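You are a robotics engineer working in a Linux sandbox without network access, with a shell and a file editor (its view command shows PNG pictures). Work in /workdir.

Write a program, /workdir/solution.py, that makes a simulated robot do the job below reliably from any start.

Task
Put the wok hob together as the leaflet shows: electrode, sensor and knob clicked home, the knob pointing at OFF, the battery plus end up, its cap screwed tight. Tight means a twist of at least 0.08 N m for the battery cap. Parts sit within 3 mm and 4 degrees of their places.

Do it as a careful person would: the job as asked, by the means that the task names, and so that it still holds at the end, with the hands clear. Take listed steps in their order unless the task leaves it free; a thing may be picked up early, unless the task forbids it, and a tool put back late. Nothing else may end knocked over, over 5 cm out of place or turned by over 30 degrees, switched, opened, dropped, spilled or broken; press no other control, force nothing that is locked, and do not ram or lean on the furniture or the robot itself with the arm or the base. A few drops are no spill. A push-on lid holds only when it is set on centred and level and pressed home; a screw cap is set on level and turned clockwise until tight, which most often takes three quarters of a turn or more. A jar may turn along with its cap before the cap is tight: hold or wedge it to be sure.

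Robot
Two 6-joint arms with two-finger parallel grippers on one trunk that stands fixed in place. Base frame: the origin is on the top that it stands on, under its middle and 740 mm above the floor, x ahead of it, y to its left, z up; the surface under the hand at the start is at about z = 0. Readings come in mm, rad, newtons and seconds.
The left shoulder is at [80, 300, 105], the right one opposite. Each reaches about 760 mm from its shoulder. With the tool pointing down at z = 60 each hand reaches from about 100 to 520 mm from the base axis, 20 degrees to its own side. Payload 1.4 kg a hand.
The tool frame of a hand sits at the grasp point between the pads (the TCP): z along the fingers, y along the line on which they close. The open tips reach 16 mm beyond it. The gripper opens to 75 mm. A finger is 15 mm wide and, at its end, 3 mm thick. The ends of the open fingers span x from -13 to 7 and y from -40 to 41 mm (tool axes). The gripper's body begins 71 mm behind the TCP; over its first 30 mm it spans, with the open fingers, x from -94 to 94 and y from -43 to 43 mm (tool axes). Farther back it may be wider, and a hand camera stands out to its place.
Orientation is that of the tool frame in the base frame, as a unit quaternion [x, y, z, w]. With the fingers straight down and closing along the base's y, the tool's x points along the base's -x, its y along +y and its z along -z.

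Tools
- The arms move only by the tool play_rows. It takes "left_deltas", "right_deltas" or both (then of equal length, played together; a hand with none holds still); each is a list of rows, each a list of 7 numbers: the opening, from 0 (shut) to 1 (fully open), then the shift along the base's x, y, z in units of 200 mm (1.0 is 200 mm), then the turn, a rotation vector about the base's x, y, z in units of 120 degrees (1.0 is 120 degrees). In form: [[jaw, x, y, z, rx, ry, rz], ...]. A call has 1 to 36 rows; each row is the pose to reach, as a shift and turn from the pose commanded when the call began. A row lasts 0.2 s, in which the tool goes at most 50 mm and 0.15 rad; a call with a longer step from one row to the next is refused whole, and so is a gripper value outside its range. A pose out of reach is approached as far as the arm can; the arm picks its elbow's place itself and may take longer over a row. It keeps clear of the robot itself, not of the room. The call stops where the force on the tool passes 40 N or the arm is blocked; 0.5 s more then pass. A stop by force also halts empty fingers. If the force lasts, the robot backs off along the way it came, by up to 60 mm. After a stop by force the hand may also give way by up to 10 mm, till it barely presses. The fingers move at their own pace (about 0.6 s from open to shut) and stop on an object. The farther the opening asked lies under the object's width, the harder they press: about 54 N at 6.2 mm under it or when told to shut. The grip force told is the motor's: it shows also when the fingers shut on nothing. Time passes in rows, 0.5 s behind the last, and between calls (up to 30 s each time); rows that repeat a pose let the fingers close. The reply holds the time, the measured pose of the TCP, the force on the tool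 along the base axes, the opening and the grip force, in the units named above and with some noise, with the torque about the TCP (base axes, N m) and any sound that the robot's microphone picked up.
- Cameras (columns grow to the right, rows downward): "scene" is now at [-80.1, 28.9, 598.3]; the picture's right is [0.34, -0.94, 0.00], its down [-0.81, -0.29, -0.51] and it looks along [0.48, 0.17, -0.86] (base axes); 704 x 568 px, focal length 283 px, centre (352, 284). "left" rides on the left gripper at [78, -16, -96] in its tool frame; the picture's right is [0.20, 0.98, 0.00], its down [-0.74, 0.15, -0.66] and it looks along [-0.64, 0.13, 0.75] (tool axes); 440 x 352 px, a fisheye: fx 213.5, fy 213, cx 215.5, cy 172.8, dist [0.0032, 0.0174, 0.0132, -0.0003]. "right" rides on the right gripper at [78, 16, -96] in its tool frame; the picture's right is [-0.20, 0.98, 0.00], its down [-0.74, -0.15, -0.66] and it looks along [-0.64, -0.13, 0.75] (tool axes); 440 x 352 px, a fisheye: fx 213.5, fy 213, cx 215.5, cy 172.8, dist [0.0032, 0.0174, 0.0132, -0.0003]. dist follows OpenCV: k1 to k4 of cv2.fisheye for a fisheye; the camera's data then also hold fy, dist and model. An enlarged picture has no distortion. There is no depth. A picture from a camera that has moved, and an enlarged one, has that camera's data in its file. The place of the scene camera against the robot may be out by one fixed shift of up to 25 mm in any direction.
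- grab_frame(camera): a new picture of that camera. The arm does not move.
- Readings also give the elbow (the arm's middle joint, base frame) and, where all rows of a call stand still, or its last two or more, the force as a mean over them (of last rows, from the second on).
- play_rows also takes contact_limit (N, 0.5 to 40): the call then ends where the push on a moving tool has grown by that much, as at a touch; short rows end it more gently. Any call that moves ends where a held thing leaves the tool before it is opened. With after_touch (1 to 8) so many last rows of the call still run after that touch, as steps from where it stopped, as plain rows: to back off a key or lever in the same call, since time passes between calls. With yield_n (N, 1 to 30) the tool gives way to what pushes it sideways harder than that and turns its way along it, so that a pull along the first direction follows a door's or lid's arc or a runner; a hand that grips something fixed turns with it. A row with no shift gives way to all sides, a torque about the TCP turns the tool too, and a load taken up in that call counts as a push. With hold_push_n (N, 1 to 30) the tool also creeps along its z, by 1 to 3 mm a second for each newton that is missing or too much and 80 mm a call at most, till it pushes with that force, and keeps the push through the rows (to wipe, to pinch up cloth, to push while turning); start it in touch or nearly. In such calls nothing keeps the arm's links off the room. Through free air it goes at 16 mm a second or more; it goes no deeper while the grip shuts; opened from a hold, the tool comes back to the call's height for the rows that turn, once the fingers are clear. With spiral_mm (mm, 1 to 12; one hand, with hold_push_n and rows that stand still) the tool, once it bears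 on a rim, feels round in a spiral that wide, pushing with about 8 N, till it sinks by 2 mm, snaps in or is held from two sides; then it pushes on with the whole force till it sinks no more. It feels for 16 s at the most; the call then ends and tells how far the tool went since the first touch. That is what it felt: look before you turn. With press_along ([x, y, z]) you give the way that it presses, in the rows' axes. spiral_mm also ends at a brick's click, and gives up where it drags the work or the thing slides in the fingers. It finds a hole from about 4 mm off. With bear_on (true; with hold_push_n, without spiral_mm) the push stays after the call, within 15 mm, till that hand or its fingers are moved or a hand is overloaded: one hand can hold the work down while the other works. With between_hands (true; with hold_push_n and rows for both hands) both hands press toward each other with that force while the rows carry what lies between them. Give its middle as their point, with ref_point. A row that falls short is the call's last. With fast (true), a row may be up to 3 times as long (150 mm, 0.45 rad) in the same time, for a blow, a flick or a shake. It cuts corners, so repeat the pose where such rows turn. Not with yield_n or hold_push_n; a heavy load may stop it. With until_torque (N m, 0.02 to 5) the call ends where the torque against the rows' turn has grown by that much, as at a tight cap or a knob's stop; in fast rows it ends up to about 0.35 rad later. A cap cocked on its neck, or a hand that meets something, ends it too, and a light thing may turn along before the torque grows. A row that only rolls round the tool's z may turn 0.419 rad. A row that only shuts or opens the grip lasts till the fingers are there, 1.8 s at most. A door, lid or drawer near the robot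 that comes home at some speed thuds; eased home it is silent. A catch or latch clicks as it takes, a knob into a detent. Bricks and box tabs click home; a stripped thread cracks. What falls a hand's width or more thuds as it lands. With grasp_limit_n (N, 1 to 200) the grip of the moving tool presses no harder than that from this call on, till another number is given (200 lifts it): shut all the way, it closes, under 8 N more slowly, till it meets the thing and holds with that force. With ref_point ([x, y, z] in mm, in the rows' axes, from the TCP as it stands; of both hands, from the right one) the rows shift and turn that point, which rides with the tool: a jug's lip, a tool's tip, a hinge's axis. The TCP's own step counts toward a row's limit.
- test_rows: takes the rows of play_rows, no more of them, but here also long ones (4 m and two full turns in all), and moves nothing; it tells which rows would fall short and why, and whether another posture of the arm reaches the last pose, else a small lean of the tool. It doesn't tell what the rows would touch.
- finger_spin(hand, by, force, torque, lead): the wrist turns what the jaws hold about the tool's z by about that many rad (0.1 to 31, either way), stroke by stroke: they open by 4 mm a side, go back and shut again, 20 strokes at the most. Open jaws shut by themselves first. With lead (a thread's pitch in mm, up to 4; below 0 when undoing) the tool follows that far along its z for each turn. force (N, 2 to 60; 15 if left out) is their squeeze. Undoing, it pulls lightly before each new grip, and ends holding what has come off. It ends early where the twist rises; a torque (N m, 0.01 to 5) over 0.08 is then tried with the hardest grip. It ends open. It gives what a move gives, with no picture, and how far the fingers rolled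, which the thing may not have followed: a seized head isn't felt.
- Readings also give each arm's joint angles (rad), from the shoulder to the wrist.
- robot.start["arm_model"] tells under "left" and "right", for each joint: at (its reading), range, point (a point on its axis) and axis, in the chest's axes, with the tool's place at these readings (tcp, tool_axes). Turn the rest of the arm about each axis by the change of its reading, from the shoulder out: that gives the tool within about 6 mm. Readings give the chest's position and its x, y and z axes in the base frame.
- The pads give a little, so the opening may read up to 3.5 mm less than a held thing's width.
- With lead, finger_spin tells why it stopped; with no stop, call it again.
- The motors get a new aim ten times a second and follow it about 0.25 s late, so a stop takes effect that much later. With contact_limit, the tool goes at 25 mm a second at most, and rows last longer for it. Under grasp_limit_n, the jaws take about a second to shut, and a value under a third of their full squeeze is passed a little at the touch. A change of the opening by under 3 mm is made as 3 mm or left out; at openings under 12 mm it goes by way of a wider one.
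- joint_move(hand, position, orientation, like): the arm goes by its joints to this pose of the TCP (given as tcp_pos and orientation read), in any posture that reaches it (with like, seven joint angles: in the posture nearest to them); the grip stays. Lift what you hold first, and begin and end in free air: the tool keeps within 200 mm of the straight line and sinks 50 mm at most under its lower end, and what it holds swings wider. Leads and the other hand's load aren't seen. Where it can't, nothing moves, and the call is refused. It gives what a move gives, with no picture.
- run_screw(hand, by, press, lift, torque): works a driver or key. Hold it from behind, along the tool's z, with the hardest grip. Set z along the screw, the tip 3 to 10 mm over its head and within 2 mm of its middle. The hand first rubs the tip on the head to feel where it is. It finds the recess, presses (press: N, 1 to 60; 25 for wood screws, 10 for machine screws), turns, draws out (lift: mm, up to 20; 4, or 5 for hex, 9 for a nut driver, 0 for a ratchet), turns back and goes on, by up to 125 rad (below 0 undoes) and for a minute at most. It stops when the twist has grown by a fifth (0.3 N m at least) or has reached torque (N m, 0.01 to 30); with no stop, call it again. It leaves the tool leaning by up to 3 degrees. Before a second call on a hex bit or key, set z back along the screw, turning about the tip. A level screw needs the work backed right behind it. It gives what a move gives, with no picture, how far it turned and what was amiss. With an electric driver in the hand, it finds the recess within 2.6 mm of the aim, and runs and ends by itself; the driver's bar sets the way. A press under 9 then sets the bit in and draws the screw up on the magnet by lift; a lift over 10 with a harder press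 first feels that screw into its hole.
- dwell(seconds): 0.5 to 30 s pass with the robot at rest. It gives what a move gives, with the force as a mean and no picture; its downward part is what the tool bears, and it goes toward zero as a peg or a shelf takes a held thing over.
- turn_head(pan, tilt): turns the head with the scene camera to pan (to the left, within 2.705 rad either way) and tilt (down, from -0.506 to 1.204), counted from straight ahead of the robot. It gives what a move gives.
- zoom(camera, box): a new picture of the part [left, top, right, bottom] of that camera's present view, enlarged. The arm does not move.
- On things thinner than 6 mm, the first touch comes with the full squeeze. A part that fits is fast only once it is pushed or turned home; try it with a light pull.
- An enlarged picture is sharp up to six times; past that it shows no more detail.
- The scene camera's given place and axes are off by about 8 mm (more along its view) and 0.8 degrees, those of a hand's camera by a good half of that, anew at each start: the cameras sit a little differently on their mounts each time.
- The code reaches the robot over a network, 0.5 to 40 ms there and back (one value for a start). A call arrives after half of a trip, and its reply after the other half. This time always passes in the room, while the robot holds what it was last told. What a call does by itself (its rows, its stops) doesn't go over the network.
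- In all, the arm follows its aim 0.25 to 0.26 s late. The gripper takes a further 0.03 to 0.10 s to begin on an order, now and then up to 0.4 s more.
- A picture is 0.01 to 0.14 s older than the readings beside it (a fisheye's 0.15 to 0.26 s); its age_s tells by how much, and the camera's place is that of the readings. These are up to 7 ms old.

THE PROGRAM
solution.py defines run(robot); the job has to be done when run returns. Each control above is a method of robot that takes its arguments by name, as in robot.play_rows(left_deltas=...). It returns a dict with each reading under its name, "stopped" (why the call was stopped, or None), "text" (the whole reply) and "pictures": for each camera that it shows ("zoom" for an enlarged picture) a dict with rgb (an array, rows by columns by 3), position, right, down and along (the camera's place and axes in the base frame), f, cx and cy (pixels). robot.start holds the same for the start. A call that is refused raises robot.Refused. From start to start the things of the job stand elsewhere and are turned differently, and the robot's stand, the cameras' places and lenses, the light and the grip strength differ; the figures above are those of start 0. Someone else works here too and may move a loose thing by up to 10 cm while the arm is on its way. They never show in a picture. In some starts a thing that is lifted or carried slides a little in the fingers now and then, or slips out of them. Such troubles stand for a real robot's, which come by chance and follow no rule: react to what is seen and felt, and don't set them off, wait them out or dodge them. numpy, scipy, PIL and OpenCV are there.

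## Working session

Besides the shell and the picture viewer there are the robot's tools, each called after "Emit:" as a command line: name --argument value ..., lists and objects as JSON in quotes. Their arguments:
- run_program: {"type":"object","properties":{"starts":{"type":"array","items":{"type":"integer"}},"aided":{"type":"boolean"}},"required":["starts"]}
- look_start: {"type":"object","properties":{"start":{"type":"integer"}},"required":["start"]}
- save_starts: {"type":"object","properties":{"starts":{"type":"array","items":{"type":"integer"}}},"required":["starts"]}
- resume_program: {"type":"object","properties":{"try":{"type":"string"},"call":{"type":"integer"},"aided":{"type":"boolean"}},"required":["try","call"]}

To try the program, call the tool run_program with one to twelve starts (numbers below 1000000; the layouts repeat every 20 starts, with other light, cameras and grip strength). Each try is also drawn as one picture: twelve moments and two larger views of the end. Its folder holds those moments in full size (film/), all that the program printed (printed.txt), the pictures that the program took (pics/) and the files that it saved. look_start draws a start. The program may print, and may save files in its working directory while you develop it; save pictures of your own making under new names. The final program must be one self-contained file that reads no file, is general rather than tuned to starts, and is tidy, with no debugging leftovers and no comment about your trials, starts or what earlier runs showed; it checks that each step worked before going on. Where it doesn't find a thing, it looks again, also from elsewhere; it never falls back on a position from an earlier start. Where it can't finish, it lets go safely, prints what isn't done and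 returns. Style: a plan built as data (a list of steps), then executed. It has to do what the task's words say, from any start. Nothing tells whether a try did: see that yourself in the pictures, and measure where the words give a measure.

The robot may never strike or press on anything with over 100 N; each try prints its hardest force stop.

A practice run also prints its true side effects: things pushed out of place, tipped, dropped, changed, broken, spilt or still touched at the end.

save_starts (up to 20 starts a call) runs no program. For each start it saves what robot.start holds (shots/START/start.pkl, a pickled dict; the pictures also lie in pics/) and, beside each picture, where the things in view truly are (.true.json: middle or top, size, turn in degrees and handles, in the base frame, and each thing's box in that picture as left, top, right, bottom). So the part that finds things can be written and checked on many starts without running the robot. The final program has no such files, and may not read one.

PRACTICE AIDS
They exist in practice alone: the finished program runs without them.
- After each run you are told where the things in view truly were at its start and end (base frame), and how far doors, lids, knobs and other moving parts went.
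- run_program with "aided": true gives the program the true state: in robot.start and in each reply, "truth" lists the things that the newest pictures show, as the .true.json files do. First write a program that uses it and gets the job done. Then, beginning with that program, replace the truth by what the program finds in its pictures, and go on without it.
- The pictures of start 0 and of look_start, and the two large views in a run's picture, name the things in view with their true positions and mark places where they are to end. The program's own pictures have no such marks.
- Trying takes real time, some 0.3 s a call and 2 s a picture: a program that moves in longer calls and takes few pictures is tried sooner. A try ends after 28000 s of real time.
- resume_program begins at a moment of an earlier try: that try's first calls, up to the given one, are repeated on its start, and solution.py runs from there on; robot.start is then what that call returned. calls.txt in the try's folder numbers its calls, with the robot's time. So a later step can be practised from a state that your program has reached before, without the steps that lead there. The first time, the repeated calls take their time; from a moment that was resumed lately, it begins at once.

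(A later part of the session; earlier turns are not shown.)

Emit:
run_program --starts '[60,61,62,63,64,65,66,67,68,69,70,71]'

```text
start 60: the program ran to its end; ended at 966 s after 1011 calls; force stops 0; side effects: none; picture: runs/024_start60/film.png
truly, at the start (base frame, mm): burner head middle [464.0, -75.0, 32.0], turned -90.0 degrees; flame ring middle [464.0, -208.0, 19.0], turned -90.0 degrees; ring cover middle [336.0, -208.0, 19.0], turned -90.0 degrees; inner flame crown middle [351.0, -120.0, 23.0], turned -73.0 degrees; inner flame cover middle [260.0, -74.0, 20.0], turned 169.0 degrees; wok stand middle [423.0, 445.0, 49.0], turned 96.0 degrees; knob collar middle [280.0, 437.0, 17.0], turned -179.0 degrees; hob battery middle [159.0, -229.0, 25.0], turned -93.0 degrees; spark electrode middle [153.0, -153.0, 6.0], turned 134.0 degrees; flame sensor middle [219.0, -179.0, 19.0], turned -96.0 degrees; hob knob middle [179.0, 308.0, 13.0], turned 77.0 degrees; battery cap middle [200.0, 431.0, 13.0], turned 116.0 degrees; orange t-shirt middle [368.0, -378.0, 36.0], its own corners (two of the hem, then the upper outer ends) [[372.0, -457.0, 5.0], [364.0, -385.0, 5.0], [466.0, -329.0, 5.0], [291.0, -433.0, 5.0]], the middle of its top edge [391.0, -294.0, 9.0], 21% lying open; washing basket middle [377.0, -381.0, 40.0], turned 0.0 degrees; wok hob case middle [372.0, 130.0, 53.0], turned -90.0 degrees; wok hob work board middle [372.0, 130.0, 13.0], turned -90.0 degrees
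truly, at the end (base frame, mm): burner head middle [407.0, 130.0, 100.0], turned -76.0 degrees; flame ring middle [407.0, 130.0, 105.0], turned -21.0 degrees; ring cover middle [409.0, 130.0, 113.0], turned -41.0 degrees; inner flame crown middle [407.0, 131.0, 121.0], turned -59.0 degrees; inner flame cover middle [406.0, 131.0, 133.0], turned -159.0 degrees; wok stand middle [406.0, 130.0, 109.0], turned 0.0 degrees; knob collar middle [272.0, 55.0, 77.0], turned 108.0 degrees; spark electrode middle [361.0, 174.0, 97.0], turned 113.0 degrees; flame sensor middle [361.0, 86.0, 98.0], turned 23.0 degrees; hob knob middle [272.0, 55.0, 95.0], turned -90.0 degrees; battery cap middle [272.0, 205.0, 85.0], turned -13.0 degrees; orange t-shirt middle [368.0, -378.0, 36.0], its own corners (two of the hem, then the upper outer ends) [[372.0, -457.0, 5.0], [364.0, -385.0, 5.0], [466.0, -329.0, 5.0], [291.0, -433.0, 5.0]], the middle of its top edge [391.0, -294.0, 9.0], 21% lying open; washing basket middle [377.0, -381.0, 40.0], turned 0.0 degrees; wok hob case middle [372.0, 130.0, 53.0], turned -90.0 degrees; light switch rocker middle [735.0, -400.0, 583.0], turned to 7.0 degrees (shut -7.0, open 7.0); gas rail leaflet middle [641.0, 365.0, 133.0], turned -90.0 degrees
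truly, parts that move: light switch rocker turns from -7 (shut) to 7 (open) degrees: 7 at the start, 7 to 7 on the way, 7 at the end
sensor: the fingers do not get down around the sensor
sensor: the fingers do not get down around the sensor
The hob is assembled.

start 61: the program ran to its end; ended at 978 s after 1038 calls; force stops 0; side effects: none; picture: runs/024_start61/film.png
truly, at the start (base frame, mm): burner head middle [464.0, -75.0, 32.0], turned -90.0 degrees; flame ring middle [464.0, -208.0, 19.0], turned -90.0 degrees; ring cover middle [336.0, -208.0, 19.0], turned -90.0 degrees; inner flame crown middle [340.0, -117.0, 23.0], turned 85.0 degrees; inner flame cover middle [189.0, -202.0, 8.0], turned -135.0 degrees; wok stand middle [420.0, 385.0, 49.0], turned -90.0 degrees; knob collar middle [263.0, 412.0, 17.0], turned 40.0 degrees; hob battery middle [163.0, -264.0, 25.0], turned 12.0 degrees; spark electrode middle [158.0, -74.0, 6.0], turned 154.0 degrees; flame sensor middle [172.0, -147.0, 7.0], turned 170.0 degrees; hob knob middle [185.0, 272.0, 13.0], turned 61.0 degrees; battery cap middle [251.0, 501.0, 25.0], turned 83.0 degrees; orange t-shirt middle [368.0, -378.0, 36.0], its own corners (two of the hem, then the upper outer ends) [[372.0, -457.0, 5.0], [364.0, -385.0, 5.0], [466.0, -329.0, 5.0], [291.0, -433.0, 5.0]], the middle of its top edge [391.0, -294.0, 9.0], 21% lying open; washing basket middle [377.0, -381.0, 40.0], turned 0.0 degrees; wok hob case middle [372.0, 130.0, 53.0], turned -90.0 degrees; wok hob work board middle [372.0, 130.0, 13.0], turned -90.0 degrees
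truly, at the end (base frame, mm): burner head middle [407.0, 130.0, 100.0], turned -73.0 degrees; flame ring middle [407.0, 130.0, 105.0], turned -8.0 degrees; ring cover middle [406.0, 130.0, 113.0], turned -73.0 degrees; inner flame crown middle [407.0, 130.0, 121.0], turned 150.0 degrees; inner flame cover middle [407.0, 131.0, 133.0], turned -126.0 degrees; wok stand middle [408.0, 130.0, 109.0], turned -180.0 degrees; knob collar middle [272.0, 55.0, 77.0], turned -42.0 degrees; spark electrode middle [361.0, 174.0, 97.0], turned 114.0 degrees; flame sensor middle [361.0, 86.0, 98.0], turned -76.0 degrees; hob knob middle [272.0, 55.0, 95.0], turned -89.0 degrees; battery cap middle [272.0, 205.0, 85.0], turned 7.0 degrees; orange t-shirt middle [368.0, -378.0, 36.0], its own corners (two of the hem, then the upper outer ends) [[372.0, -457.0, 5.0], [364.0, -385.0, 5.0], [466.0, -329.0, 5.0], [291.0, -433.0, 5.0]], the middle of its top edge [391.0, -294.0, 9.0], 21% lying open; washing basket middle [377.0, -381.0, 40.0], turned 0.0 degrees; gas rail leaflet middle [641.0, 365.0, 133.0], turned -90.0 degrees; wok hob case middle [372.0, 130.0, 53.0], turned -90.0 degrees; light switch rocker middle [735.0, -400.0, 583.0], turned to 7.0 degrees (shut -7.0, open 7.0)
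truly, parts that move: light switch rocker turns from -7 (shut) to 7 (open) degrees: 7 at the start, 7 to 7 on the way, 7 at the end
The hob is assembled.

start 62: the program ran to its end; ended at 1027 s after 1089 calls; force stops 0; side effects: none; picture: runs/024_start62/film.png
truly, at the start (base frame, mm): burner head middle [464.0, -125.0, 32.0], turned -90.0 degrees; flame ring middle [464.0, -258.0, 19.0], turned -90.0 degrees; ring cover middle [336.0, -258.0, 19.0], turned -90.0 degrees; inner flame crown middle [363.0, -160.0, 23.0], turned 21.0 degrees; inner flame cover middle [151.0, -257.0, 8.0], turned 7.0 degrees; wok stand middle [418.0, 444.0, 49.0], turned -180.0 degrees; knob collar middle [262.0, 340.0, 17.0], turned -90.0 degrees; hob battery middle [247.0, -285.0, 37.0], turned -90.0 degrees; spark electrode middle [279.0, -178.0, 18.0], turned -180.0 degrees; flame sensor middle [220.0, -196.0, 18.0], turned -175.0 degrees; hob knob middle [220.0, 270.0, 25.0], turned 2.0 degrees; battery cap middle [199.0, 384.0, 13.0], turned 165.0 degrees; orange t-shirt middle [368.0, -428.0, 36.0], its own corners (two of the hem, then the upper outer ends) [[372.0, -507.0, 5.0], [364.0, -435.0, 5.0], [466.0, -379.0, 5.0], [291.0, -483.0, 5.0]], the middle of its top edge [391.0, -344.0, 9.0], 21% lying open; washing basket middle [377.0, -431.0, 40.0], turned 0.0 degrees; wok hob case middle [372.0, 80.0, 53.0], turned -90.0 degrees; gas rail leaflet middle [641.0, 315.0, 133.0], turned -90.0 degrees
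truly, at the end (base frame, mm): burner head middle [407.0, 79.0, 100.0], turned -60.0 degrees; flame ring middle [406.0, 79.0, 105.0], turned -32.0 degrees; ring cover middle [407.0, 81.0, 113.0], turned -26.0 degrees; inner flame crown middle [407.0, 79.0, 121.0], turned -21.0 degrees; inner flame cover middle [406.0, 79.0, 133.0], turned 87.0 degrees; wok stand middle [407.0, 81.0, 109.0], turned 90.0 degrees; knob collar middle [272.0, 5.0, 77.0], turned -173.0 degrees; hob battery middle [271.0, 154.0, 67.0], turned -5.0 degrees; spark electrode middle [361.0, 124.0, 97.0], turned 63.0 degrees; flame sensor middle [361.0, 36.0, 98.0], turned 84.0 degrees; hob knob middle [272.0, 5.0, 95.0], turned -90.0 degrees; battery cap middle [272.0, 155.0, 85.0], turned 160.0 degrees; orange t-shirt middle [368.0, -428.0, 36.0], its own corners (two of the hem, then the upper outer ends) [[372.0, -507.0, 5.0], [364.0, -435.0, 5.0], [466.0, -379.0, 5.0], [291.0, -483.0, 5.0]], the middle of its top edge [391.0, -344.0, 9.0], 21% lying open; washing basket middle [377.0, -431.0, 40.0], turned 0.0 degrees; gas rail leaflet middle [641.0, 315.0, 133.0], turned -90.0 degrees; wok hob leaflet middle [645.0, -196.0, 133.0], turned -90.0 degrees
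crown cover: the right arm was halted: out of reach, approached as far as the arm can: row 1 (row 1: the arm would meet the robot's body; short by 5.0 mm and 0.0 rad)
The hob is assembled.

start 63: the program ran to its end; ended at 884 s after 962 calls; force stops 0; side effects: none; picture: runs/024_start63/film.png
truly, at the start (base frame, mm): burner head middle [464.0, -75.0, 32.0], turned -90.0 degrees; flame ring middle [464.0, -208.0, 19.0], turned -90.0 degrees; ring cover middle [336.0, -208.0, 19.0], turned -90.0 degrees; inner flame crown middle [338.0, -104.0, 23.0], turned 32.0 degrees; inner flame cover middle [255.0, -58.0, 20.0], turned 57.0 degrees; wok stand middle [422.0, 364.0, 49.0], turned -2.0 degrees; knob collar middle [265.0, 419.0, 17.0], turned 47.0 degrees; hob battery middle [207.0, -232.0, 25.0], turned -142.0 degrees; spark electrode middle [198.0, -96.0, 6.0], turned -170.0 degrees; flame sensor middle [153.0, -180.0, 7.0], turned 142.0 degrees; hob knob middle [285.0, 304.0, 25.0], turned 175.0 degrees; battery cap middle [250.0, 501.0, 25.0], turned -126.0 degrees; orange t-shirt middle [368.0, -378.0, 36.0], its own corners (two of the hem, then the upper outer ends) [[372.0, -457.0, 5.0], [364.0, -385.0, 5.0], [466.0, -329.0, 5.0], [291.0, -433.0, 5.0]], the middle of its top edge [391.0, -294.0, 9.0], 21% lying open; washing basket middle [377.0, -381.0, 40.0], turned 0.0 degrees; wok hob case middle [372.0, 130.0, 53.0], turned -90.0 degrees; wok hob work board middle [372.0, 130.0, 13.0], turned -90.0 degrees
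truly, at the end (base frame, mm): burner head middle [407.0, 130.0, 100.0], turned -76.0 degrees; flame ring middle [408.0, 130.0, 105.0], turned -18.0 degrees; ring cover middle [406.0, 130.0, 113.0], turned -42.0 degrees; inner flame crown middle [408.0, 131.0, 121.0], turned 95.0 degrees; inner flame cover middle [407.0, 130.0, 133.0], turned 97.0 degrees; wok stand middle [406.0, 131.0, 109.0], turned -90.0 degrees; knob collar middle [272.0, 56.0, 77.0], turned -61.0 degrees; spark electrode middle [361.0, 174.0, 97.0], turned -129.0 degrees; flame sensor middle [361.0, 86.0, 98.0], turned -34.0 degrees; hob knob middle [272.0, 55.0, 95.0], turned -89.0 degrees; battery cap middle [272.0, 205.0, 85.0], turned 154.0 degrees; orange t-shirt middle [368.0, -378.0, 36.0], its own corners (two of the hem, then the upper outer ends) [[372.0, -457.0, 5.0], [364.0, -385.0, 5.0], [466.0, -329.0, 5.0], [291.0, -433.0, 5.0]], the middle of its top edge [391.0, -294.0, 9.0], 21% lying open; washing basket middle [377.0, -381.0, 40.0], turned 0.0 degrees; gas rail leaflet middle [641.0, 365.0, 133.0], turned -90.0 degrees; wok hob case middle [372.0, 130.0, 53.0], turned -90.0 degrees; light switch rocker middle [735.0, -400.0, 583.0], turned to 7.0 degrees (shut -7.0, open 7.0)
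truly, parts that move: light switch rocker turns from -7 (shut) to 7 (open) degrees: 7 at the start, 7 to 7 on the way, 7 at the end
crown: the crown is not where it was
The hob is assembled.

start 64: the program ran to its end; ended at 1010 s after 1079 calls; force stops 0; side effects: none; picture: runs/024_start64/film.png
truly, at the start (base frame, mm): burner head middle [464.0, -75.0, 32.0], turned -90.0 degrees; flame ring middle [464.0, -208.0, 19.0], turned -90.0 degrees; ring cover middle [336.0, -208.0, 19.0], turned -90.0 degrees; inner flame crown middle [361.0, -67.0, 23.0], turned -78.0 degrees; inner flame cover middle [277.0, -86.0, 20.0], turned -111.0 degrees; wok stand middle [420.0, 385.0, 49.0], turned -90.0 degrees; knob collar middle [342.0, 539.0, 13.0], turned -131.0 degrees; hob battery middle [176.0, -262.0, 25.0], turned 139.0 degrees; spark electrode middle [184.0, -114.0, 6.0], turned -117.0 degrees; flame sensor middle [222.0, -150.0, 18.0], turned 5.0 degrees; hob knob middle [162.0, 293.0, 13.0], turned 20.0 degrees; battery cap middle [177.0, 433.0, 13.0], turned -96.0 degrees; orange t-shirt middle [368.0, -378.0, 36.0], its own corners (two of the hem, then the upper outer ends) [[372.0, -457.0, 5.0], [364.0, -385.0, 5.0], [466.0, -329.0, 5.0], [291.0, -433.0, 5.0]], the middle of its top edge [391.0, -294.0, 9.0], 21% lying open; washing basket middle [377.0, -381.0, 40.0], turned 0.0 degrees; wok hob case middle [372.0, 130.0, 53.0], turned -90.0 degrees; wok hob work board middle [372.0, 130.0, 13.0], turned -90.0 degrees
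truly, at the end (base frame, mm): burner head middle [407.0, 130.0, 100.0], turned -80.0 degrees; flame ring middle [408.0, 130.0, 105.0], turned -13.0 degrees; ring cover middle [407.0, 129.0, 113.0], turned -70.0 degrees; inner flame crown middle [407.0, 130.0, 121.0], turned -59.0 degrees; inner flame cover middle [407.0, 129.0, 133.0], turned -58.0 degrees; wok stand middle [407.0, 130.0, 109.0], turned -180.0 degrees; knob collar middle [271.0, 55.0, 77.0], turned 98.0 degrees; spark electrode middle [361.0, 174.0, 97.0], turned 116.0 degrees; flame sensor middle [361.0, 86.0, 98.0], turned -120.0 degrees; hob knob middle [272.0, 55.0, 95.0], turned -90.0 degrees; battery cap middle [272.0, 205.0, 85.0], turned 156.0 degrees; orange t-shirt middle [368.0, -378.0, 36.0], its own corners (two of the hem, then the upper outer ends) [[372.0, -457.0, 5.0], [364.0, -385.0, 5.0], [466.0, -329.0, 5.0], [291.0, -433.0, 5.0]], the middle of its top edge [391.0, -294.0, 9.0], 21% lying open; washing basket middle [377.0, -381.0, 40.0], turned 0.0 degrees; gas rail leaflet middle [641.0, 365.0, 133.0], turned -90.0 degrees; wok hob case middle [372.0, 130.0, 53.0], turned -90.0 degrees; light switch rocker middle [735.0, -400.0, 583.0], turned to 7.0 degrees (shut -7.0, open 7.0)
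truly, parts that move: light switch rocker turns from -7 (shut) to 7 (open) degrees: 7 at the start, 7 to 7 on the way, 7 at the end
battery: the battery is not between the pads
The hob is assembled.

start 65: the program ran to its end; ended at 889 s after 927 calls; force stops 0; side effects: none; picture: runs/024_start65/film.png
truly, at the start (base frame, mm): burner head middle [456.0, -65.0, 32.0], turned -169.0 degrees; flame ring middle [464.0, -208.0, 19.0], turned -90.0 degrees; ring cover middle [337.0, -188.0, 19.0], turned -86.0 degrees; inner flame crown middle [362.0, -89.0, 23.0], turned -95.0 degrees; inner flame cover middle [195.0, -221.0, 8.0], turned -5.0 degrees; wok stand middle [410.0, 406.0, 49.0], turned 14.0 degrees; knob collar middle [262.0, 390.0, 17.0], turned -90.0 degrees; hob battery middle [247.0, -235.0, 37.0], turned -90.0 degrees; spark electrode middle [267.0, -54.0, 18.0], turned 131.0 degrees; flame sensor middle [201.0, -174.0, 6.0], turned 177.0 degrees; hob knob middle [186.0, 258.0, 13.0], turned -63.0 degrees; battery cap middle [196.0, 507.0, 13.0], turned 47.0 degrees; orange t-shirt middle [368.0, -378.0, 36.0], its own corners (two of the hem, then the upper outer ends) [[372.0, -457.0, 5.0], [364.0, -385.0, 5.0], [466.0, -329.0, 5.0], [291.0, -433.0, 5.0]], the middle of its top edge [391.0, -294.0, 9.0], 21% lying open; washing basket middle [377.0, -381.0, 40.0], turned 0.0 degrees; wok hob case middle [372.0, 130.0, 53.0], turned -90.0 degrees; wok hob work board middle [372.0, 130.0, 13.0], turned -90.0 degrees
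truly, at the end (base frame, mm): burner head middle [407.0, 130.0, 100.0], turned -156.0 degrees; flame ring middle [408.0, 131.0, 105.0], turned -16.0 degrees; ring cover middle [407.0, 130.0, 113.0], turned -72.0 degrees; inner flame crown middle [408.0, 130.0, 121.0], turned -93.0 degrees; inner flame cover middle [408.0, 130.0, 133.0], turned -5.0 degrees; wok stand middle [407.0, 130.0, 109.0], turned -90.0 degrees; knob collar middle [271.0, 55.0, 77.0], turned -176.0 degrees; hob battery middle [272.0, 205.0, 67.0], turned -24.0 degrees; spark electrode middle [361.0, 174.0, 97.0], turned 96.0 degrees; flame sensor middle [361.0, 86.0, 98.0], turned 25.0 degrees; hob knob middle [272.0, 55.0, 95.0], turned -90.0 degrees; battery cap middle [272.0, 205.0, 85.0], turned -106.0 degrees; orange t-shirt middle [368.0, -378.0, 36.0], its own corners (two of the hem, then the upper outer ends) [[372.0, -457.0, 5.0], [364.0, -385.0, 5.0], [466.0, -329.0, 5.0], [291.0, -433.0, 5.0]], the middle of its top edge [391.0, -294.0, 9.0], 21% lying open; washing basket middle [377.0, -381.0, 40.0], turned 0.0 degrees; light switch rocker middle [735.0, -400.0, 583.0], turned to 7.0 degrees (shut -7.0, open 7.0); wok hob case middle [372.0, 130.0, 53.0], turned -90.0 degrees
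truly, parts that move: light switch rocker turns from -7 (shut) to 7 (open) degrees: 7 at the start, 7 to 7 on the way, 7 at the end
The hob is assembled.

start 66: the program ran to its end; ended at 970 s after 979 calls; force stops 0; side effects: none; picture: runs/024_start66/film.png
truly, at the start (base frame, mm): burner head middle [464.0, -75.0, 32.0], turned -90.0 degrees; flame ring middle [464.0, -208.0, 19.0], turned -90.0 degrees; ring cover middle [336.0, -208.0, 19.0], turned -90.0 degrees; inner flame crown middle [337.0, -72.0, 23.0], turned 93.0 degrees; inner flame cover middle [166.0, -89.0, 8.0], turned 84.0 degrees; wok stand middle [420.0, 385.0, 49.0], turned -90.0 degrees; knob collar middle [262.0, 390.0, 17.0], turned -90.0 degrees; hob battery middle [165.0, -269.0, 25.0], turned -116.0 degrees; spark electrode middle [233.0, -84.0, 18.0], turned -126.0 degrees; flame sensor middle [185.0, -220.0, 7.0], turned -156.0 degrees; hob knob middle [181.0, 286.0, 13.0], turned -39.0 degrees; battery cap middle [254.0, 560.0, 15.0], turned 173.0 degrees; orange t-shirt middle [368.0, -378.0, 36.0], its own corners (two of the hem, then the upper outer ends) [[372.0, -457.0, 5.0], [364.0, -385.0, 5.0], [466.0, -329.0, 5.0], [291.0, -433.0, 5.0]], the middle of its top edge [391.0, -294.0, 9.0], 21% lying open; washing basket middle [377.0, -381.0, 40.0], turned 0.0 degrees; wok hob case middle [372.0, 130.0, 53.0], turned -90.0 degrees; wok hob work board middle [372.0, 130.0, 13.0], turned -90.0 degrees
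truly, at the end (base frame, mm): burner head middle [407.0, 131.0, 100.0], turned -80.0 degrees; flame ring middle [406.0, 131.0, 105.0], turned -21.0 degrees; ring cover middle [408.0, 130.0, 113.0], turned -33.0 degrees; inner flame crown middle [407.0, 131.0, 121.0], turned 74.0 degrees; inner flame cover middle [407.0, 132.0, 133.0], turned 131.0 degrees; wok stand middle [409.0, 131.0, 109.0], turned -180.0 degrees; knob collar middle [272.0, 55.0, 77.0], turned -151.0 degrees; hob battery middle [271.0, 206.0, 67.0], turned -48.0 degrees; spark electrode middle [361.0, 174.0, 97.0], turned -80.0 degrees; flame sensor middle [361.0, 86.0, 98.0], turned -48.0 degrees; hob knob middle [272.0, 55.0, 95.0], turned -90.0 degrees; battery cap middle [272.0, 205.0, 85.0], turned 122.0 degrees; orange t-shirt middle [368.0, -378.0, 36.0], its own corners (two of the hem, then the upper outer ends) [[372.0, -457.0, 5.0], [364.0, -385.0, 5.0], [466.0, -329.0, 5.0], [291.0, -433.0, 5.0]], the middle of its top edge [391.0, -294.0, 9.0], 21% lying open; washing basket middle [377.0, -381.0, 40.0], turned 0.0 degrees; wok hob case middle [372.0, 130.0, 53.0], turned -90.0 degrees; gas rail leaflet middle [641.0, 365.0, 133.0], turned -90.0 degrees
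The hob is assembled.

start 67: the program ran to its end; ended at 800 s after 895 calls; force stops 0; side effects: none; picture: runs/024_start67/film.png
truly, at the start (base frame, mm): burner head middle [464.0, -175.0, 32.0], turned -90.0 degrees; flame ring middle [464.0, -308.0, 19.0], turned -90.0 degrees; ring cover middle [336.0, -308.0, 19.0], turned -90.0 degrees; inner flame crown middle [374.0, -181.0, 23.0], turned -157.0 degrees; inner flame cover middle [184.0, -324.0, 8.0], turned -162.0 degrees; wok stand middle [420.0, 285.0, 49.0], turned -90.0 degrees; knob collar middle [275.0, 296.0, 17.0], turned 156.0 degrees; hob battery middle [247.0, -335.0, 37.0], turned -90.0 degrees; spark electrode middle [192.0, -204.0, 6.0], turned -171.0 degrees; flame sensor middle [247.0, -280.0, 36.0], turned -90.0 degrees; hob knob middle [156.0, 208.0, 13.0], turned -19.0 degrees; battery cap middle [232.0, 372.0, 25.0], turned -169.0 degrees; orange t-shirt middle [368.0, -478.0, 36.0], its own corners (two of the hem, then the upper outer ends) [[372.0, -557.0, 5.0], [364.0, -485.0, 5.0], [466.0, -429.0, 5.0], [291.0, -533.0, 5.0]], the middle of its top edge [391.0, -394.0, 9.0], 21% lying open; washing basket middle [377.0, -481.0, 40.0], turned 0.0 degrees; gas rail leaflet middle [641.0, 265.0, 133.0], turned -90.0 degrees; wok hob leaflet middle [646.0, -214.0, 133.0], turned -89.0 degrees
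truly, at the end (base frame, mm): burner head middle [407.0, 30.0, 100.0], turned -58.0 degrees; flame ring middle [407.0, 31.0, 105.0], turned -34.0 degrees; ring cover middle [406.0, 29.0, 113.0], turned -29.0 degrees; inner flame crown middle [408.0, 30.0, 121.0], turned -131.0 degrees; inner flame cover middle [408.0, 29.0, 133.0], turned 103.0 degrees; wok stand middle [408.0, 30.0, 109.0], turned -90.0 degrees; knob collar middle [271.0, -45.0, 77.0], turned 78.0 degrees; hob battery middle [272.0, 105.0, 67.0], turned 14.0 degrees; spark electrode middle [361.0, 74.0, 97.0], turned 66.0 degrees; flame sensor middle [361.0, -14.0, 98.0], turned -17.0 degrees; hob knob middle [272.0, -45.0, 95.0], turned -90.0 degrees; battery cap middle [272.0, 105.0, 85.0], turned 97.0 degrees; orange t-shirt middle [368.0, -478.0, 36.0], its own corners (two of the hem, then the upper outer ends) [[372.0, -557.0, 5.0], [364.0, -485.0, 5.0], [466.0, -429.0, 5.0], [291.0, -533.0, 5.0]], the middle of its top edge [391.0, -394.0, 9.0], 21% lying open; washing basket middle [377.0, -481.0, 40.0], turned 0.0 degrees; checked tea towel middle [405.0, 570.0, 21.0], its own corners [[261.0, 570.0, 1.0], [417.0, 506.0, 1.0], [503.0, 634.0, 1.0], [368.0, 613.0, 4.0]], 22% lying open; gas rail leaflet middle [641.0, 265.0, 133.0], turned -90.0 degrees
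The hob is assembled.

start 68: the program ran to its end; ended at 1010 s after 1056 calls; force stops 0; side effects: none; picture: runs/024_start68/film.png
truly, at the start (base frame, mm): burner head middle [464.0, -75.0, 32.0], turned -90.0 degrees; flame ring middle [464.0, -208.0, 19.0], turned -90.0 degrees; ring cover middle [336.0, -208.0, 19.0], turned -90.0 degrees; inner flame crown middle [170.0, -20.0, 11.0], turned 143.0 degrees; inner flame cover middle [239.0, -77.0, 20.0], turned -169.0 degrees; wok stand middle [420.0, 385.0, 49.0], turned -90.0 degrees; knob collar middle [370.0, 528.0, 17.0], turned -176.0 degrees; hob battery middle [170.0, -255.0, 25.0], turned -124.0 degrees; spark electrode middle [283.0, -73.0, 18.0], turned 179.0 degrees; flame sensor middle [217.0, -171.0, 18.0], turned -25.0 degrees; hob knob middle [218.0, 295.0, 25.0], turned -42.0 degrees; battery cap middle [198.0, 447.0, 13.0], turned -27.0 degrees; orange t-shirt middle [368.0, -378.0, 36.0], its own corners (two of the hem, then the upper outer ends) [[372.0, -457.0, 5.0], [364.0, -385.0, 5.0], [466.0, -329.0, 5.0], [291.0, -433.0, 5.0]], the middle of its top edge [391.0, -294.0, 9.0], 21% lying open; washing basket middle [377.0, -381.0, 40.0], turned 0.0 degrees; wok hob case middle [372.0, 130.0, 53.0], turned -90.0 degrees; wok hob work board middle [372.0, 130.0, 13.0], turned -90.0 degrees
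truly, at the end (base frame, mm): burner head middle [407.0, 130.0, 100.0], turned -78.0 degrees; flame ring middle [406.0, 129.0, 105.0], turned -7.0 degrees; ring cover middle [407.0, 129.0, 113.0], turned -70.0 degrees; inner flame crown middle [406.0, 129.0, 121.0], turned 173.0 degrees; inner flame cover middle [406.0, 129.0, 133.0], turned -140.0 degrees; wok stand middle [406.0, 131.0, 109.0], turned -180.0 degrees; knob collar middle [272.0, 56.0, 77.0], turned 125.0 degrees; spark electrode middle [361.0, 174.0, 97.0], turned 129.0 degrees; flame sensor middle [361.0, 86.0, 98.0], turned -135.0 degrees; hob knob middle [272.0, 55.0, 95.0], turned -90.0 degrees; battery cap middle [272.0, 205.0, 85.0], turned -71.0 degrees; orange t-shirt middle [368.0, -378.0, 36.0], its own corners (two of the hem, then the upper outer ends) [[372.0, -457.0, 5.0], [364.0, -385.0, 5.0], [466.0, -329.0, 5.0], [291.0, -433.0, 5.0]], the middle of its top edge [391.0, -294.0, 9.0], 21% lying open; washing basket middle [377.0, -381.0, 40.0], turned 0.0 degrees; wok hob case middle [372.0, 130.0, 53.0], turned -90.0 degrees; gas rail leaflet middle [641.0, 365.0, 133.0], turned -90.0 degrees; light switch rocker middle [735.0, -400.0, 583.0], turned to 7.0 degrees (shut -7.0, open 7.0)
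truly, parts that move: light switch rocker turns from -7 (shut) to 7 (open) degrees: 7 at the start, 7 to 7 on the way, 7 at the end
The hob is assembled.

start 69: the program ran to its end; ended at 940 s after 992 calls; force stops 0; side effects: none; picture: runs/024_start69/film.png
truly, at the start (base frame, mm): burner head middle [455.0, -174.0, 32.0], turned -168.0 degrees; flame ring middle [464.0, -308.0, 19.0], turned -90.0 degrees; ring cover middle [336.0, -308.0, 19.0], turned -90.0 degrees; inner flame crown middle [341.0, -215.0, 23.0], turned -149.0 degrees; inner flame cover middle [176.0, -318.0, 8.0], turned -84.0 degrees; wok stand middle [420.0, 285.0, 49.0], turned -90.0 degrees; knob collar middle [349.0, 425.0, 17.0], turned 40.0 degrees; hob battery middle [247.0, -335.0, 37.0], turned -90.0 degrees; spark electrode middle [166.0, -158.0, 6.0], turned -136.0 degrees; flame sensor middle [152.0, -237.0, 7.0], turned 128.0 degrees; hob knob middle [155.0, 179.0, 13.0], turned 139.0 degrees; battery cap middle [243.0, 318.0, 25.0], turned 151.0 degrees; orange t-shirt middle [368.0, -478.0, 36.0], its own corners (two of the hem, then the upper outer ends) [[372.0, -557.0, 5.0], [364.0, -485.0, 5.0], [466.0, -429.0, 5.0], [291.0, -533.0, 5.0]], the middle of its top edge [391.0, -394.0, 9.0], 21% lying open; washing basket middle [377.0, -481.0, 40.0], turned 0.0 degrees; gas rail leaflet middle [641.0, 265.0, 133.0], turned -90.0 degrees; wok hob leaflet middle [645.0, -197.0, 133.0], turned -89.0 degrees
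truly, at the end (base frame, mm): burner head middle [407.0, 30.0, 100.0], turned -148.0 degrees; flame ring middle [408.0, 30.0, 105.0], turned -43.0 degrees; ring cover middle [407.0, 30.0, 113.0], turned -15.0 degrees; inner flame crown middle [407.0, 30.0, 121.0], turned -149.0 degrees; inner flame cover middle [407.0, 30.0, 133.0], turned 174.0 degrees; wok stand middle [407.0, 29.0, 109.0], turned -90.0 degrees; knob collar middle [272.0, -45.0, 77.0], turned -42.0 degrees; hob battery middle [272.0, 104.0, 67.0], turned 4.0 degrees; spark electrode middle [361.0, 74.0, 97.0], turned 148.0 degrees; flame sensor middle [361.0, -14.0, 98.0], turned -118.0 degrees; hob knob middle [272.0, -45.0, 95.0], turned -90.0 degrees; battery cap middle [272.0, 105.0, 85.0], turned 69.0 degrees; orange t-shirt middle [368.0, -478.0, 36.0], its own corners (two of the hem, then the upper outer ends) [[372.0, -557.0, 5.0], [364.0, -485.0, 5.0], [466.0, -429.0, 5.0], [291.0, -533.0, 5.0]], the middle of its top edge [391.0, -394.0, 9.0], 21% lying open; washing basket middle [377.0, -481.0, 40.0], turned 0.0 degrees; checked tea towel middle [405.0, 570.0, 21.0], its own corners [[261.0, 570.0, 1.0], [417.0, 506.0, 1.0], [503.0, 634.0, 1.0], [368.0, 613.0, 4.0]], 22% lying open; gas rail leaflet middle [641.0, 265.0, 133.0], turned -90.0 degrees
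electrode: the electrode is not seen in the hand
The hob is assembled.

start 70: the program ran to its end; ended at 977 s after 1053 calls; force stops 0; side effects: none; picture: runs/024_start70/film.png
truly, at the start (base frame, mm): burner head middle [464.0, -175.0, 32.0], turned -90.0 degrees; flame ring middle [464.0, -308.0, 19.0], turned -90.0 degrees; ring cover middle [321.0, -286.0, 19.0], turned -6.0 degrees; inner flame crown middle [204.0, -127.0, 12.0], turned -180.0 degrees; inner flame cover middle [167.0, -335.0, 8.0], turned -3.0 degrees; wok stand middle [420.0, 285.0, 49.0], turned -90.0 degrees; knob collar middle [280.0, 316.0, 17.0], turned -17.0 degrees; hob battery middle [247.0, -335.0, 37.0], turned -90.0 degrees; spark electrode middle [278.0, -159.0, 18.0], turned -116.0 degrees; flame sensor middle [183.0, -234.0, 7.0], turned -166.0 degrees; hob knob middle [204.0, 187.0, 20.0], turned -88.0 degrees; battery cap middle [252.0, 458.0, 13.0], turned -50.0 degrees; orange t-shirt middle [368.0, -478.0, 36.0], its own corners (two of the hem, then the upper outer ends) [[372.0, -557.0, 5.0], [364.0, -485.0, 5.0], [466.0, -429.0, 5.0], [291.0, -533.0, 5.0]], the middle of its top edge [391.0, -394.0, 9.0], 21% lying open; washing basket middle [377.0, -481.0, 40.0], turned 0.0 degrees; gas rail leaflet middle [641.0, 265.0, 133.0], turned -90.0 degrees; wok hob case middle [372.0, 30.0, 53.0], turned -90.0 degrees
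truly, at the end (base frame, mm): burner head middle [406.0, 30.0, 100.0], turned -62.0 degrees; flame ring middle [406.0, 29.0, 105.0], turned -42.0 degrees; ring cover middle [406.0, 29.0, 113.0], turned 41.0 degrees; inner flame crown middle [406.0, 29.0, 121.0], turned -141.0 degrees; inner flame cover middle [406.0, 29.0, 133.0], turned -35.0 degrees; wok stand middle [406.0, 30.0, 109.0], turned -90.0 degrees; knob collar middle [271.0, -45.0, 77.0], turned -90.0 degrees; hob battery middle [272.0, 104.0, 67.0], turned 6.0 degrees; spark electrode middle [361.0, 74.0, 97.0], turned 81.0 degrees; flame sensor middle [361.0, -14.0, 98.0], turned -89.0 degrees; hob knob middle [272.0, -45.0, 95.0], turned -90.0 degrees; battery cap middle [272.0, 105.0, 85.0], turned -165.0 degrees; orange t-shirt middle [368.0, -478.0, 36.0], its own corners (two of the hem, then the upper outer ends) [[372.0, -557.0, 5.0], [364.0, -485.0, 5.0], [466.0, -429.0, 5.0], [291.0, -533.0, 5.0]], the middle of its top edge [391.0, -394.0, 9.0], 21% lying open; washing basket middle [377.0, -481.0, 40.0], turned 0.0 degrees; checked tea towel middle [405.0, 570.0, 21.0], its own corners [[261.0, 570.0, 1.0], [417.0, 506.0, 1.0], [503.0, 634.0, 1.0], [368.0, 613.0, 4.0]], 22% lying open; gas rail leaflet middle [641.0, 265.0, 133.0], turned -90.0 degrees
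crown cover: the crown cover is not seen in the hand
The hob is assembled.

start 71: the program ran to its end; ended at 974 s after 1058 calls; force stops 0; side effects: none; picture: runs/024_start71/film.png
truly, at the start (base frame, mm): burner head middle [464.0, 25.0, 32.0], turned -90.0 degrees; flame ring middle [464.0, -108.0, 19.0], turned -90.0 degrees; ring cover middle [323.0, -92.0, 19.0], turned -18.0 degrees; inner flame crown middle [371.0, 21.0, 23.0], turned 141.0 degrees; inner flame cover middle [158.0, -62.0, 8.0], turned 108.0 degrees; wok stand middle [420.0, 485.0, 49.0], turned -90.0 degrees; knob collar middle [317.0, 635.0, 14.0], turned 33.0 degrees; hob battery middle [175.0, -148.0, 25.0], turned -69.0 degrees; spark electrode middle [206.0, 58.0, 6.0], turned 159.0 degrees; flame sensor middle [203.0, -115.0, 10.0], turned -164.0 degrees; battery cap middle [197.0, 529.0, 13.0], turned -67.0 degrees; orange t-shirt middle [368.0, -278.0, 36.0], its own corners (two of the hem, then the upper outer ends) [[372.0, -357.0, 5.0], [364.0, -285.0, 5.0], [466.0, -229.0, 5.0], [291.0, -333.0, 5.0]], the middle of its top edge [391.0, -194.0, 9.0], 21% lying open; wok hob case middle [372.0, 230.0, 53.0], turned -90.0 degrees; washing basket middle [377.0, -281.0, 40.0], turned 0.0 degrees; wok hob work board middle [372.0, 230.0, 13.0], turned -90.0 degrees; gas rail leaflet middle [641.0, 465.0, 133.0], turned -90.0 degrees
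truly, at the end (base frame, mm): burner head middle [407.0, 230.0, 100.0], turned -73.0 degrees; flame ring middle [407.0, 231.0, 105.0], turned -43.0 degrees; ring cover middle [408.0, 230.0, 113.0], turned 37.0 degrees; inner flame crown middle [408.0, 230.0, 121.0], turned -170.0 degrees; inner flame cover middle [408.0, 230.0, 133.0], turned 179.0 degrees; wok stand middle [408.0, 230.0, 109.0], turned -180.0 degrees; knob collar middle [273.0, 155.0, 77.0], turned -96.0 degrees; spark electrode middle [361.0, 274.0, 97.0], turned 165.0 degrees; flame sensor middle [361.0, 186.0, 98.0], turned -64.0 degrees; hob knob middle [272.0, 155.0, 95.0], turned -90.0 degrees; battery cap middle [272.0, 305.0, 85.0], turned -92.0 degrees; wok hob case middle [372.0, 230.0, 53.0], turned -90.0 degrees; orange t-shirt middle [368.0, -278.0, 36.0], its own corners (two of the hem, then the upper outer ends) [[372.0, -357.0, 5.0], [364.0, -285.0, 5.0], [466.0, -229.0, 5.0], [291.0, -333.0, 5.0]], the middle of its top edge [391.0, -194.0, 9.0], 21% lying open; washing basket middle [377.0, -281.0, 40.0], turned 0.0 degrees; wok hob work board middle [372.0, 230.0, 13.0], turned -90.0 degrees; gas rail leaflet middle [641.0, 465.0, 133.0], turned -90.0 degrees
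The hob is assembled.
```

```bash
cd /workdir/runs; for r in 60 62 64 69 70; do echo "== $r"; grep -n -B9 -A4 TROUBLE 024_start$r/notes.txt | grep -v "\] true" | cut -c1-190; done; grep -h "   >" 024_*/notes.txt | sed 's/^\[[^]]*\]//' | cut -c1-120 | sort | uniq -c | sort -rn | head
```

```text
== 60
122-[293s c155 v76] sensor cost 18.60 [('R', 30, 37, 3.7, [-235.0, -218.0, 6.0]), ('R', 68, 13, 0.9, '')]
123-[303s c159 v78] measure sensor [76, 77] 0.86 [152.   0.] [168.   0.] x [ 0.67 -0.5   0.71] [-0.09  0.01 -0.22] cam [ 0.1   1.14 -0.93]
125-[304s c160 v78] settle 0 [ 0.3  -0.28 -0.66] [ 0.01 -0.27 -0.22]
126-[311s c164 v78] settle 4 [-0.41 -0.09 -4.43] [ 0.48  0.54 -0.26]
127-[319s c169 v78] settle 1 [ 0.33 -1.1   4.69] [-0.59 -0.43  0.43]
128-[321s c171 v80] measure sensor [78, 79] 0.45 [66.  0.] [140.   0.] x [ 2.06 -0.54 -2.64] [ 1.31 -0.24 -7.14] cam [ 0.06  0.01 -2.25]
129-[321s c171 v80] measure sensor [78, 79] 0.86 [151.   0.] [168.6   0. ] x [-1.01 -0.61 -1.68] [ 0.05 -0.01 -0.07] cam [-0.42 -0.23 -1.65]
130-[321s c171 v80] PUT sensor [300.47 -78.15  90.03   0.  ] None
131:[321s c171 v80] TROUBLE the fingers do not get down around the sensor
132-[321s c171 v80] STATE
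133-[322s c172 v81] HOB 0.97 [ 0.09  0.03  0.   -0.   -0.    0.01]
134-[336s c174 v83] squeeze left 13 0.41 [-1.   -0.77 -0.9  -0.14 -0.17  0.38]
135-[338s c174 v83] squeeze left 37 0.96 [-0.43  0.01 -0.08  0.07 -0.34 -0.24]
--
141-[362s c179 v85] settle 0 [-0.06 -0.02 -0.74] [ 0.15 -0.12 -0.25]
142-[364s c181 v87] measure sensor [85, 86] 0.84 [125.   0.] [141.4   0. ] x [-0.24 -0.06 -0.8 ] [-0.25  0.03 -0.05] cam [ 0.25  0.3  -1.77]
144-[367s c184 v87] settle 2 [-0.13 -0.48  1.67] [-0.25  0.07  0.03]
145-[373s c187 v87] settle 3 [-0.58 -1.49 -9.93] [0.1  1.22 0.1 ]
146-[381s c192 v87] settle 1 [1.06 1.98 4.24] [ 0.16 -0.93  0.06]
147-[382s c194 v89] measure sensor [87, 88] 0.60 [76.  0.] [118.6   0. ] x [0.78 0.58 0.78] [-0.08  0.01 -1.83] cam [ 0.08 -0.46  1.53]
148-[382s c194 v89] PUT sensor [298.82 -78.69  90.25   0.  ] None
149:[382s c194 v89] TROUBLE the fingers do not get down around the sensor
150-[382s c194 v89] STATE
151-[383s c195 v90] HOB 0.79 [ 0.13  0.02  0.   -0.   -0.   -0.01]
152-[391s c197 v92] squeeze left 13 -0.58 [-1.   -0.93 -0.8  -0.25  0.07  0.02]
153-[392s c197 v92] squeeze left 37 0.63 [-1.    0.04 -0.06 -0.05 -0.53 -0.66]
== 62
301-[775s c508 v189] STATE
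302-[776s c509 v190] HOB 0.96 [-0.01 -0.03  0.   -0.   -0.   -0.  ]
303-[781s c511 v192] squeeze left 42 -0.49 [ 0.21  0.16 -0.4   0.23 -0.21  0.33]
304-[782s c511 v192] squeeze right 42 -0.16 [-0.58  0.1   0.52  0.19 -0.08 -0.72]
305-[783s c511 v192] crown cover cost 16.15 [('R', -37, 42, 5.0, [0.0, -200.0, 12.0]), ('L', 23, 42, 1.2, '')]
306-[794s c515 v194] measure crown cover [192, 193] 0.93 [77. 36.] [77. 36.] x [-0.29  0.02  0.07] [-0.1   0.03  0.  ] cam [-0.21  0.36  0.7 ]
307-[794s c515 v194] measure crown cover [192, 193] 0.75 [79. 37.] [102.2  44.2] x [-0.09  0.15  0.31] [-0.13  0.13  0.  ] cam [-0.18  0.61  0.41]
309-[795s c516 v194]    > play_rows None ["right hand out of reach, approached as far as the arm can: row 1 (row 1: the arm would meet the robot's body; short by 5.0 mm and 0.0 rad)"]
310:[795s c516 v194] TROUBLE the right arm was halted: out of reach, approached as far as the arm can: row 1 (row 1: the arm would meet the robot's body; short by 5.0 mm and 0.0 rad)
311-[795s c516 v194] STATE
312-[796s c517 v195] HOB 0.98 [ 0.   -0.04  0.   -0.   -0.   -0.  ]
313-[802s c519 v197] squeeze left 42 -0.35 [-0.14  0.18 -0.79 -0.28 -0.27  0.59]
314-[804s c519 v197] squeeze right 42 -0.33 [-0.31 -0.52 -0.1  -0.93 -0.18  0.42]
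== 64
472-[1121s c752 v248] battery cost 1.69 [('L', 23, 14, 0.9, '')]
473-[1125s c756 v251] measure battery [248, 249, 250] 0.87 [116.   0.  34.] [125.   0.  39.] x [ 0.41 -0.05  0.32] [-0.05  0.07 -0.  ] cam [ 0.49 -0.51 -0.4 ]
475-[1127s c758 v251] settle 1 [ 0.07 -0.61  0.1 ] [-0.16 -0.07 -0.31]
476-[1128s c760 v251] settle 1 [ 0.08 -0.38  0.02] [-0.03 -0.1  -0.02]
477-[1131s c761 v251] grip 19.80 60.30 [0.7, -0.4, 1.5]
478-[1140s c766 v251] settle 0 [0.81 1.01 1.79] [ 0.21 -0.38  0.15]
479-[1142s c769 v254] measure battery [251, 252, 253] 0.88 [117.   6.  36.] [127.   8.  38.] x [-1.49 -1.21 -1.04] [ 0.12 -0.65  0.  ] cam [ 0.56 -0.82  0.43]
480-[1142s c769 v254] PUT battery [1.92 0.96 0.66 0.  ] None
481:[1142s c769 v254] TROUBLE the battery is not between the pads
482-[1142s c769 v254] STATE
483-[1143s c770 v255] HOB 0.96 [-0.06 -0.03  0.   -0.   -0.    0.03]
484-[1145s c772 v257] STATE
485-[1146s c773 v258] HOB 0.96 [-0.06 -0.03  0.   -0.   -0.    0.03]
== 69
52-[197s c93 v53]   h 11.82 12.89 [ 0.33 -0.44] [0.05 0.02 0.05] [1.3, -5.8, 0.8]
53-[198s c94 v53]   h 8.82 9.92 [-1.42 -0.56] [ 0.06  0.01 -0.14] [-1.6, 6.5, -2.4]
54-[199s c95 v53]   h 5.82 8.45 [0.04 0.46] [ 0.25  0.05 -0.03] [0.6, -2.1, 0.6]
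55-[200s c96 v53]   h 2.82 3.87 [ 0.96 -0.26] [0.01 0.   0.06] [-0.6, 6.8, -1.2]
56-[201s c97 v53]   h -0.18 1.94 [-0.21  0.11] [ 0.16  0.03 -0.09] [-1.2, 4.7, -1.2]
57-[202s c98 v53]   h -3.18 1.83 [0.27 1.12] [0.51 0.12 0.02] [1.4, -8.3, 2.2]
58-[206s c103 v53] settle 0 [ 0.75  0.22 -2.72] [0.35 0.11 0.13]
59-[207s c105 v55] measure electrode [53, 54] 0.84 [140.   0.] [158.2   0. ] x [-0.92  0.84  1.18] [ 0.3   0.29 -0.03] cam [-0.14 -1.45  1.38]
60-[207s c105 v55] PUT electrode [305.15 -87.59  90.1    0.  ] None
61:[207s c105 v55] TROUBLE the electrode is not seen in the hand
62-[207s c105 v55] STATE
63-[208s c106 v56] HOB 0.85 [ 0.01  0.03  0.    0.   -0.   -0.02]
64-[211s c108 v58] electrode cost 7.73 [('R', 60, 12.4, 0.9, '')]
65-[220s c112 v60] measure electrode [58, 59] 0.90 [141.   0.] [148.   0.] x [ 1.02 -0.2  -0.89] [ 0.56  0.53 -0.18] cam [ 0.35  0.51 -0.42]
== 70
332-[804s c515 v176] settle 5 [-0.03 -0.36  1.73] [-0.1  -0.02  0.05]
333-[805s c516 v176]   h 12.42 15.36 [-0.02  1.02] [0.27 0.09 0.02] [0.6, -2.5, -0.1]
334-[806s c517 v176]   h 9.42 10.30 [-0.72 -0.83] [-0.15 -0.01 -0.06] [1.0, -2.8, -1.1]
335-[807s c518 v176]   h 6.42 10.44 [0.33 0.18] [0.04 0.03 0.01] [1.8, -2.0, -0.5]
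336-[808s c519 v176]   h 3.42 9.67 [0.02 1.  ] [0.23 0.1  0.01] [-0.4, -0.8, 0.1]
337-[813s c525 v178] measure crown cover [176, 177] 0.05 [2. 5.] [121.2  21. ] x [ 1.05 -0.1   0.29] [ 0.29 -0.49 -0.55] cam [-1.18  0.24  0.42]
338-[814s c525 v178] measure crown cover [176, 177] 0.12 [15.  2.] [119.2  16. ] x [-1.09 -0.99 -0.86] [ 1.27 -0.89 -2.18] cam [-0.82 -1.29 -0.76]
339-[816s c525 v178] measure crown cover [176, 177] 0.17 [14. 11.] [117.2  23. ] x [ 0.37 -0.28 -0.11] [ 0.78 -0.88 -1.4 ] cam [-0.9  -1.43 -0.42]
340-[816s c525 v178] PUT crown cover False None
341:[816s c525 v178] TROUBLE the crown cover is not seen in the hand
342-[816s c525 v178] STATE
343-[817s c526 v179] HOB 0.76 [ 0.06  0.06  0.    0.   -0.    0.  ]
344-[840s c548 v200] found crown cover 0 1.01 [-199.98 -358.39    8.  ] 0.21 true None
345-[842s c548 v200] crown cover cost 14.84 [('R', -15, 42, 2.3, [-200.0, -225.0, 0.0]), ('L', 30, 42, 1.1, '')]
     37     > play_rows None ['heard: snap']
      1     > play_rows None ['heard: pop']
      1     > play_rows None ["right hand out of reach, approached as far as the arm can: row 1 (row 1: the arm would meet the r
```

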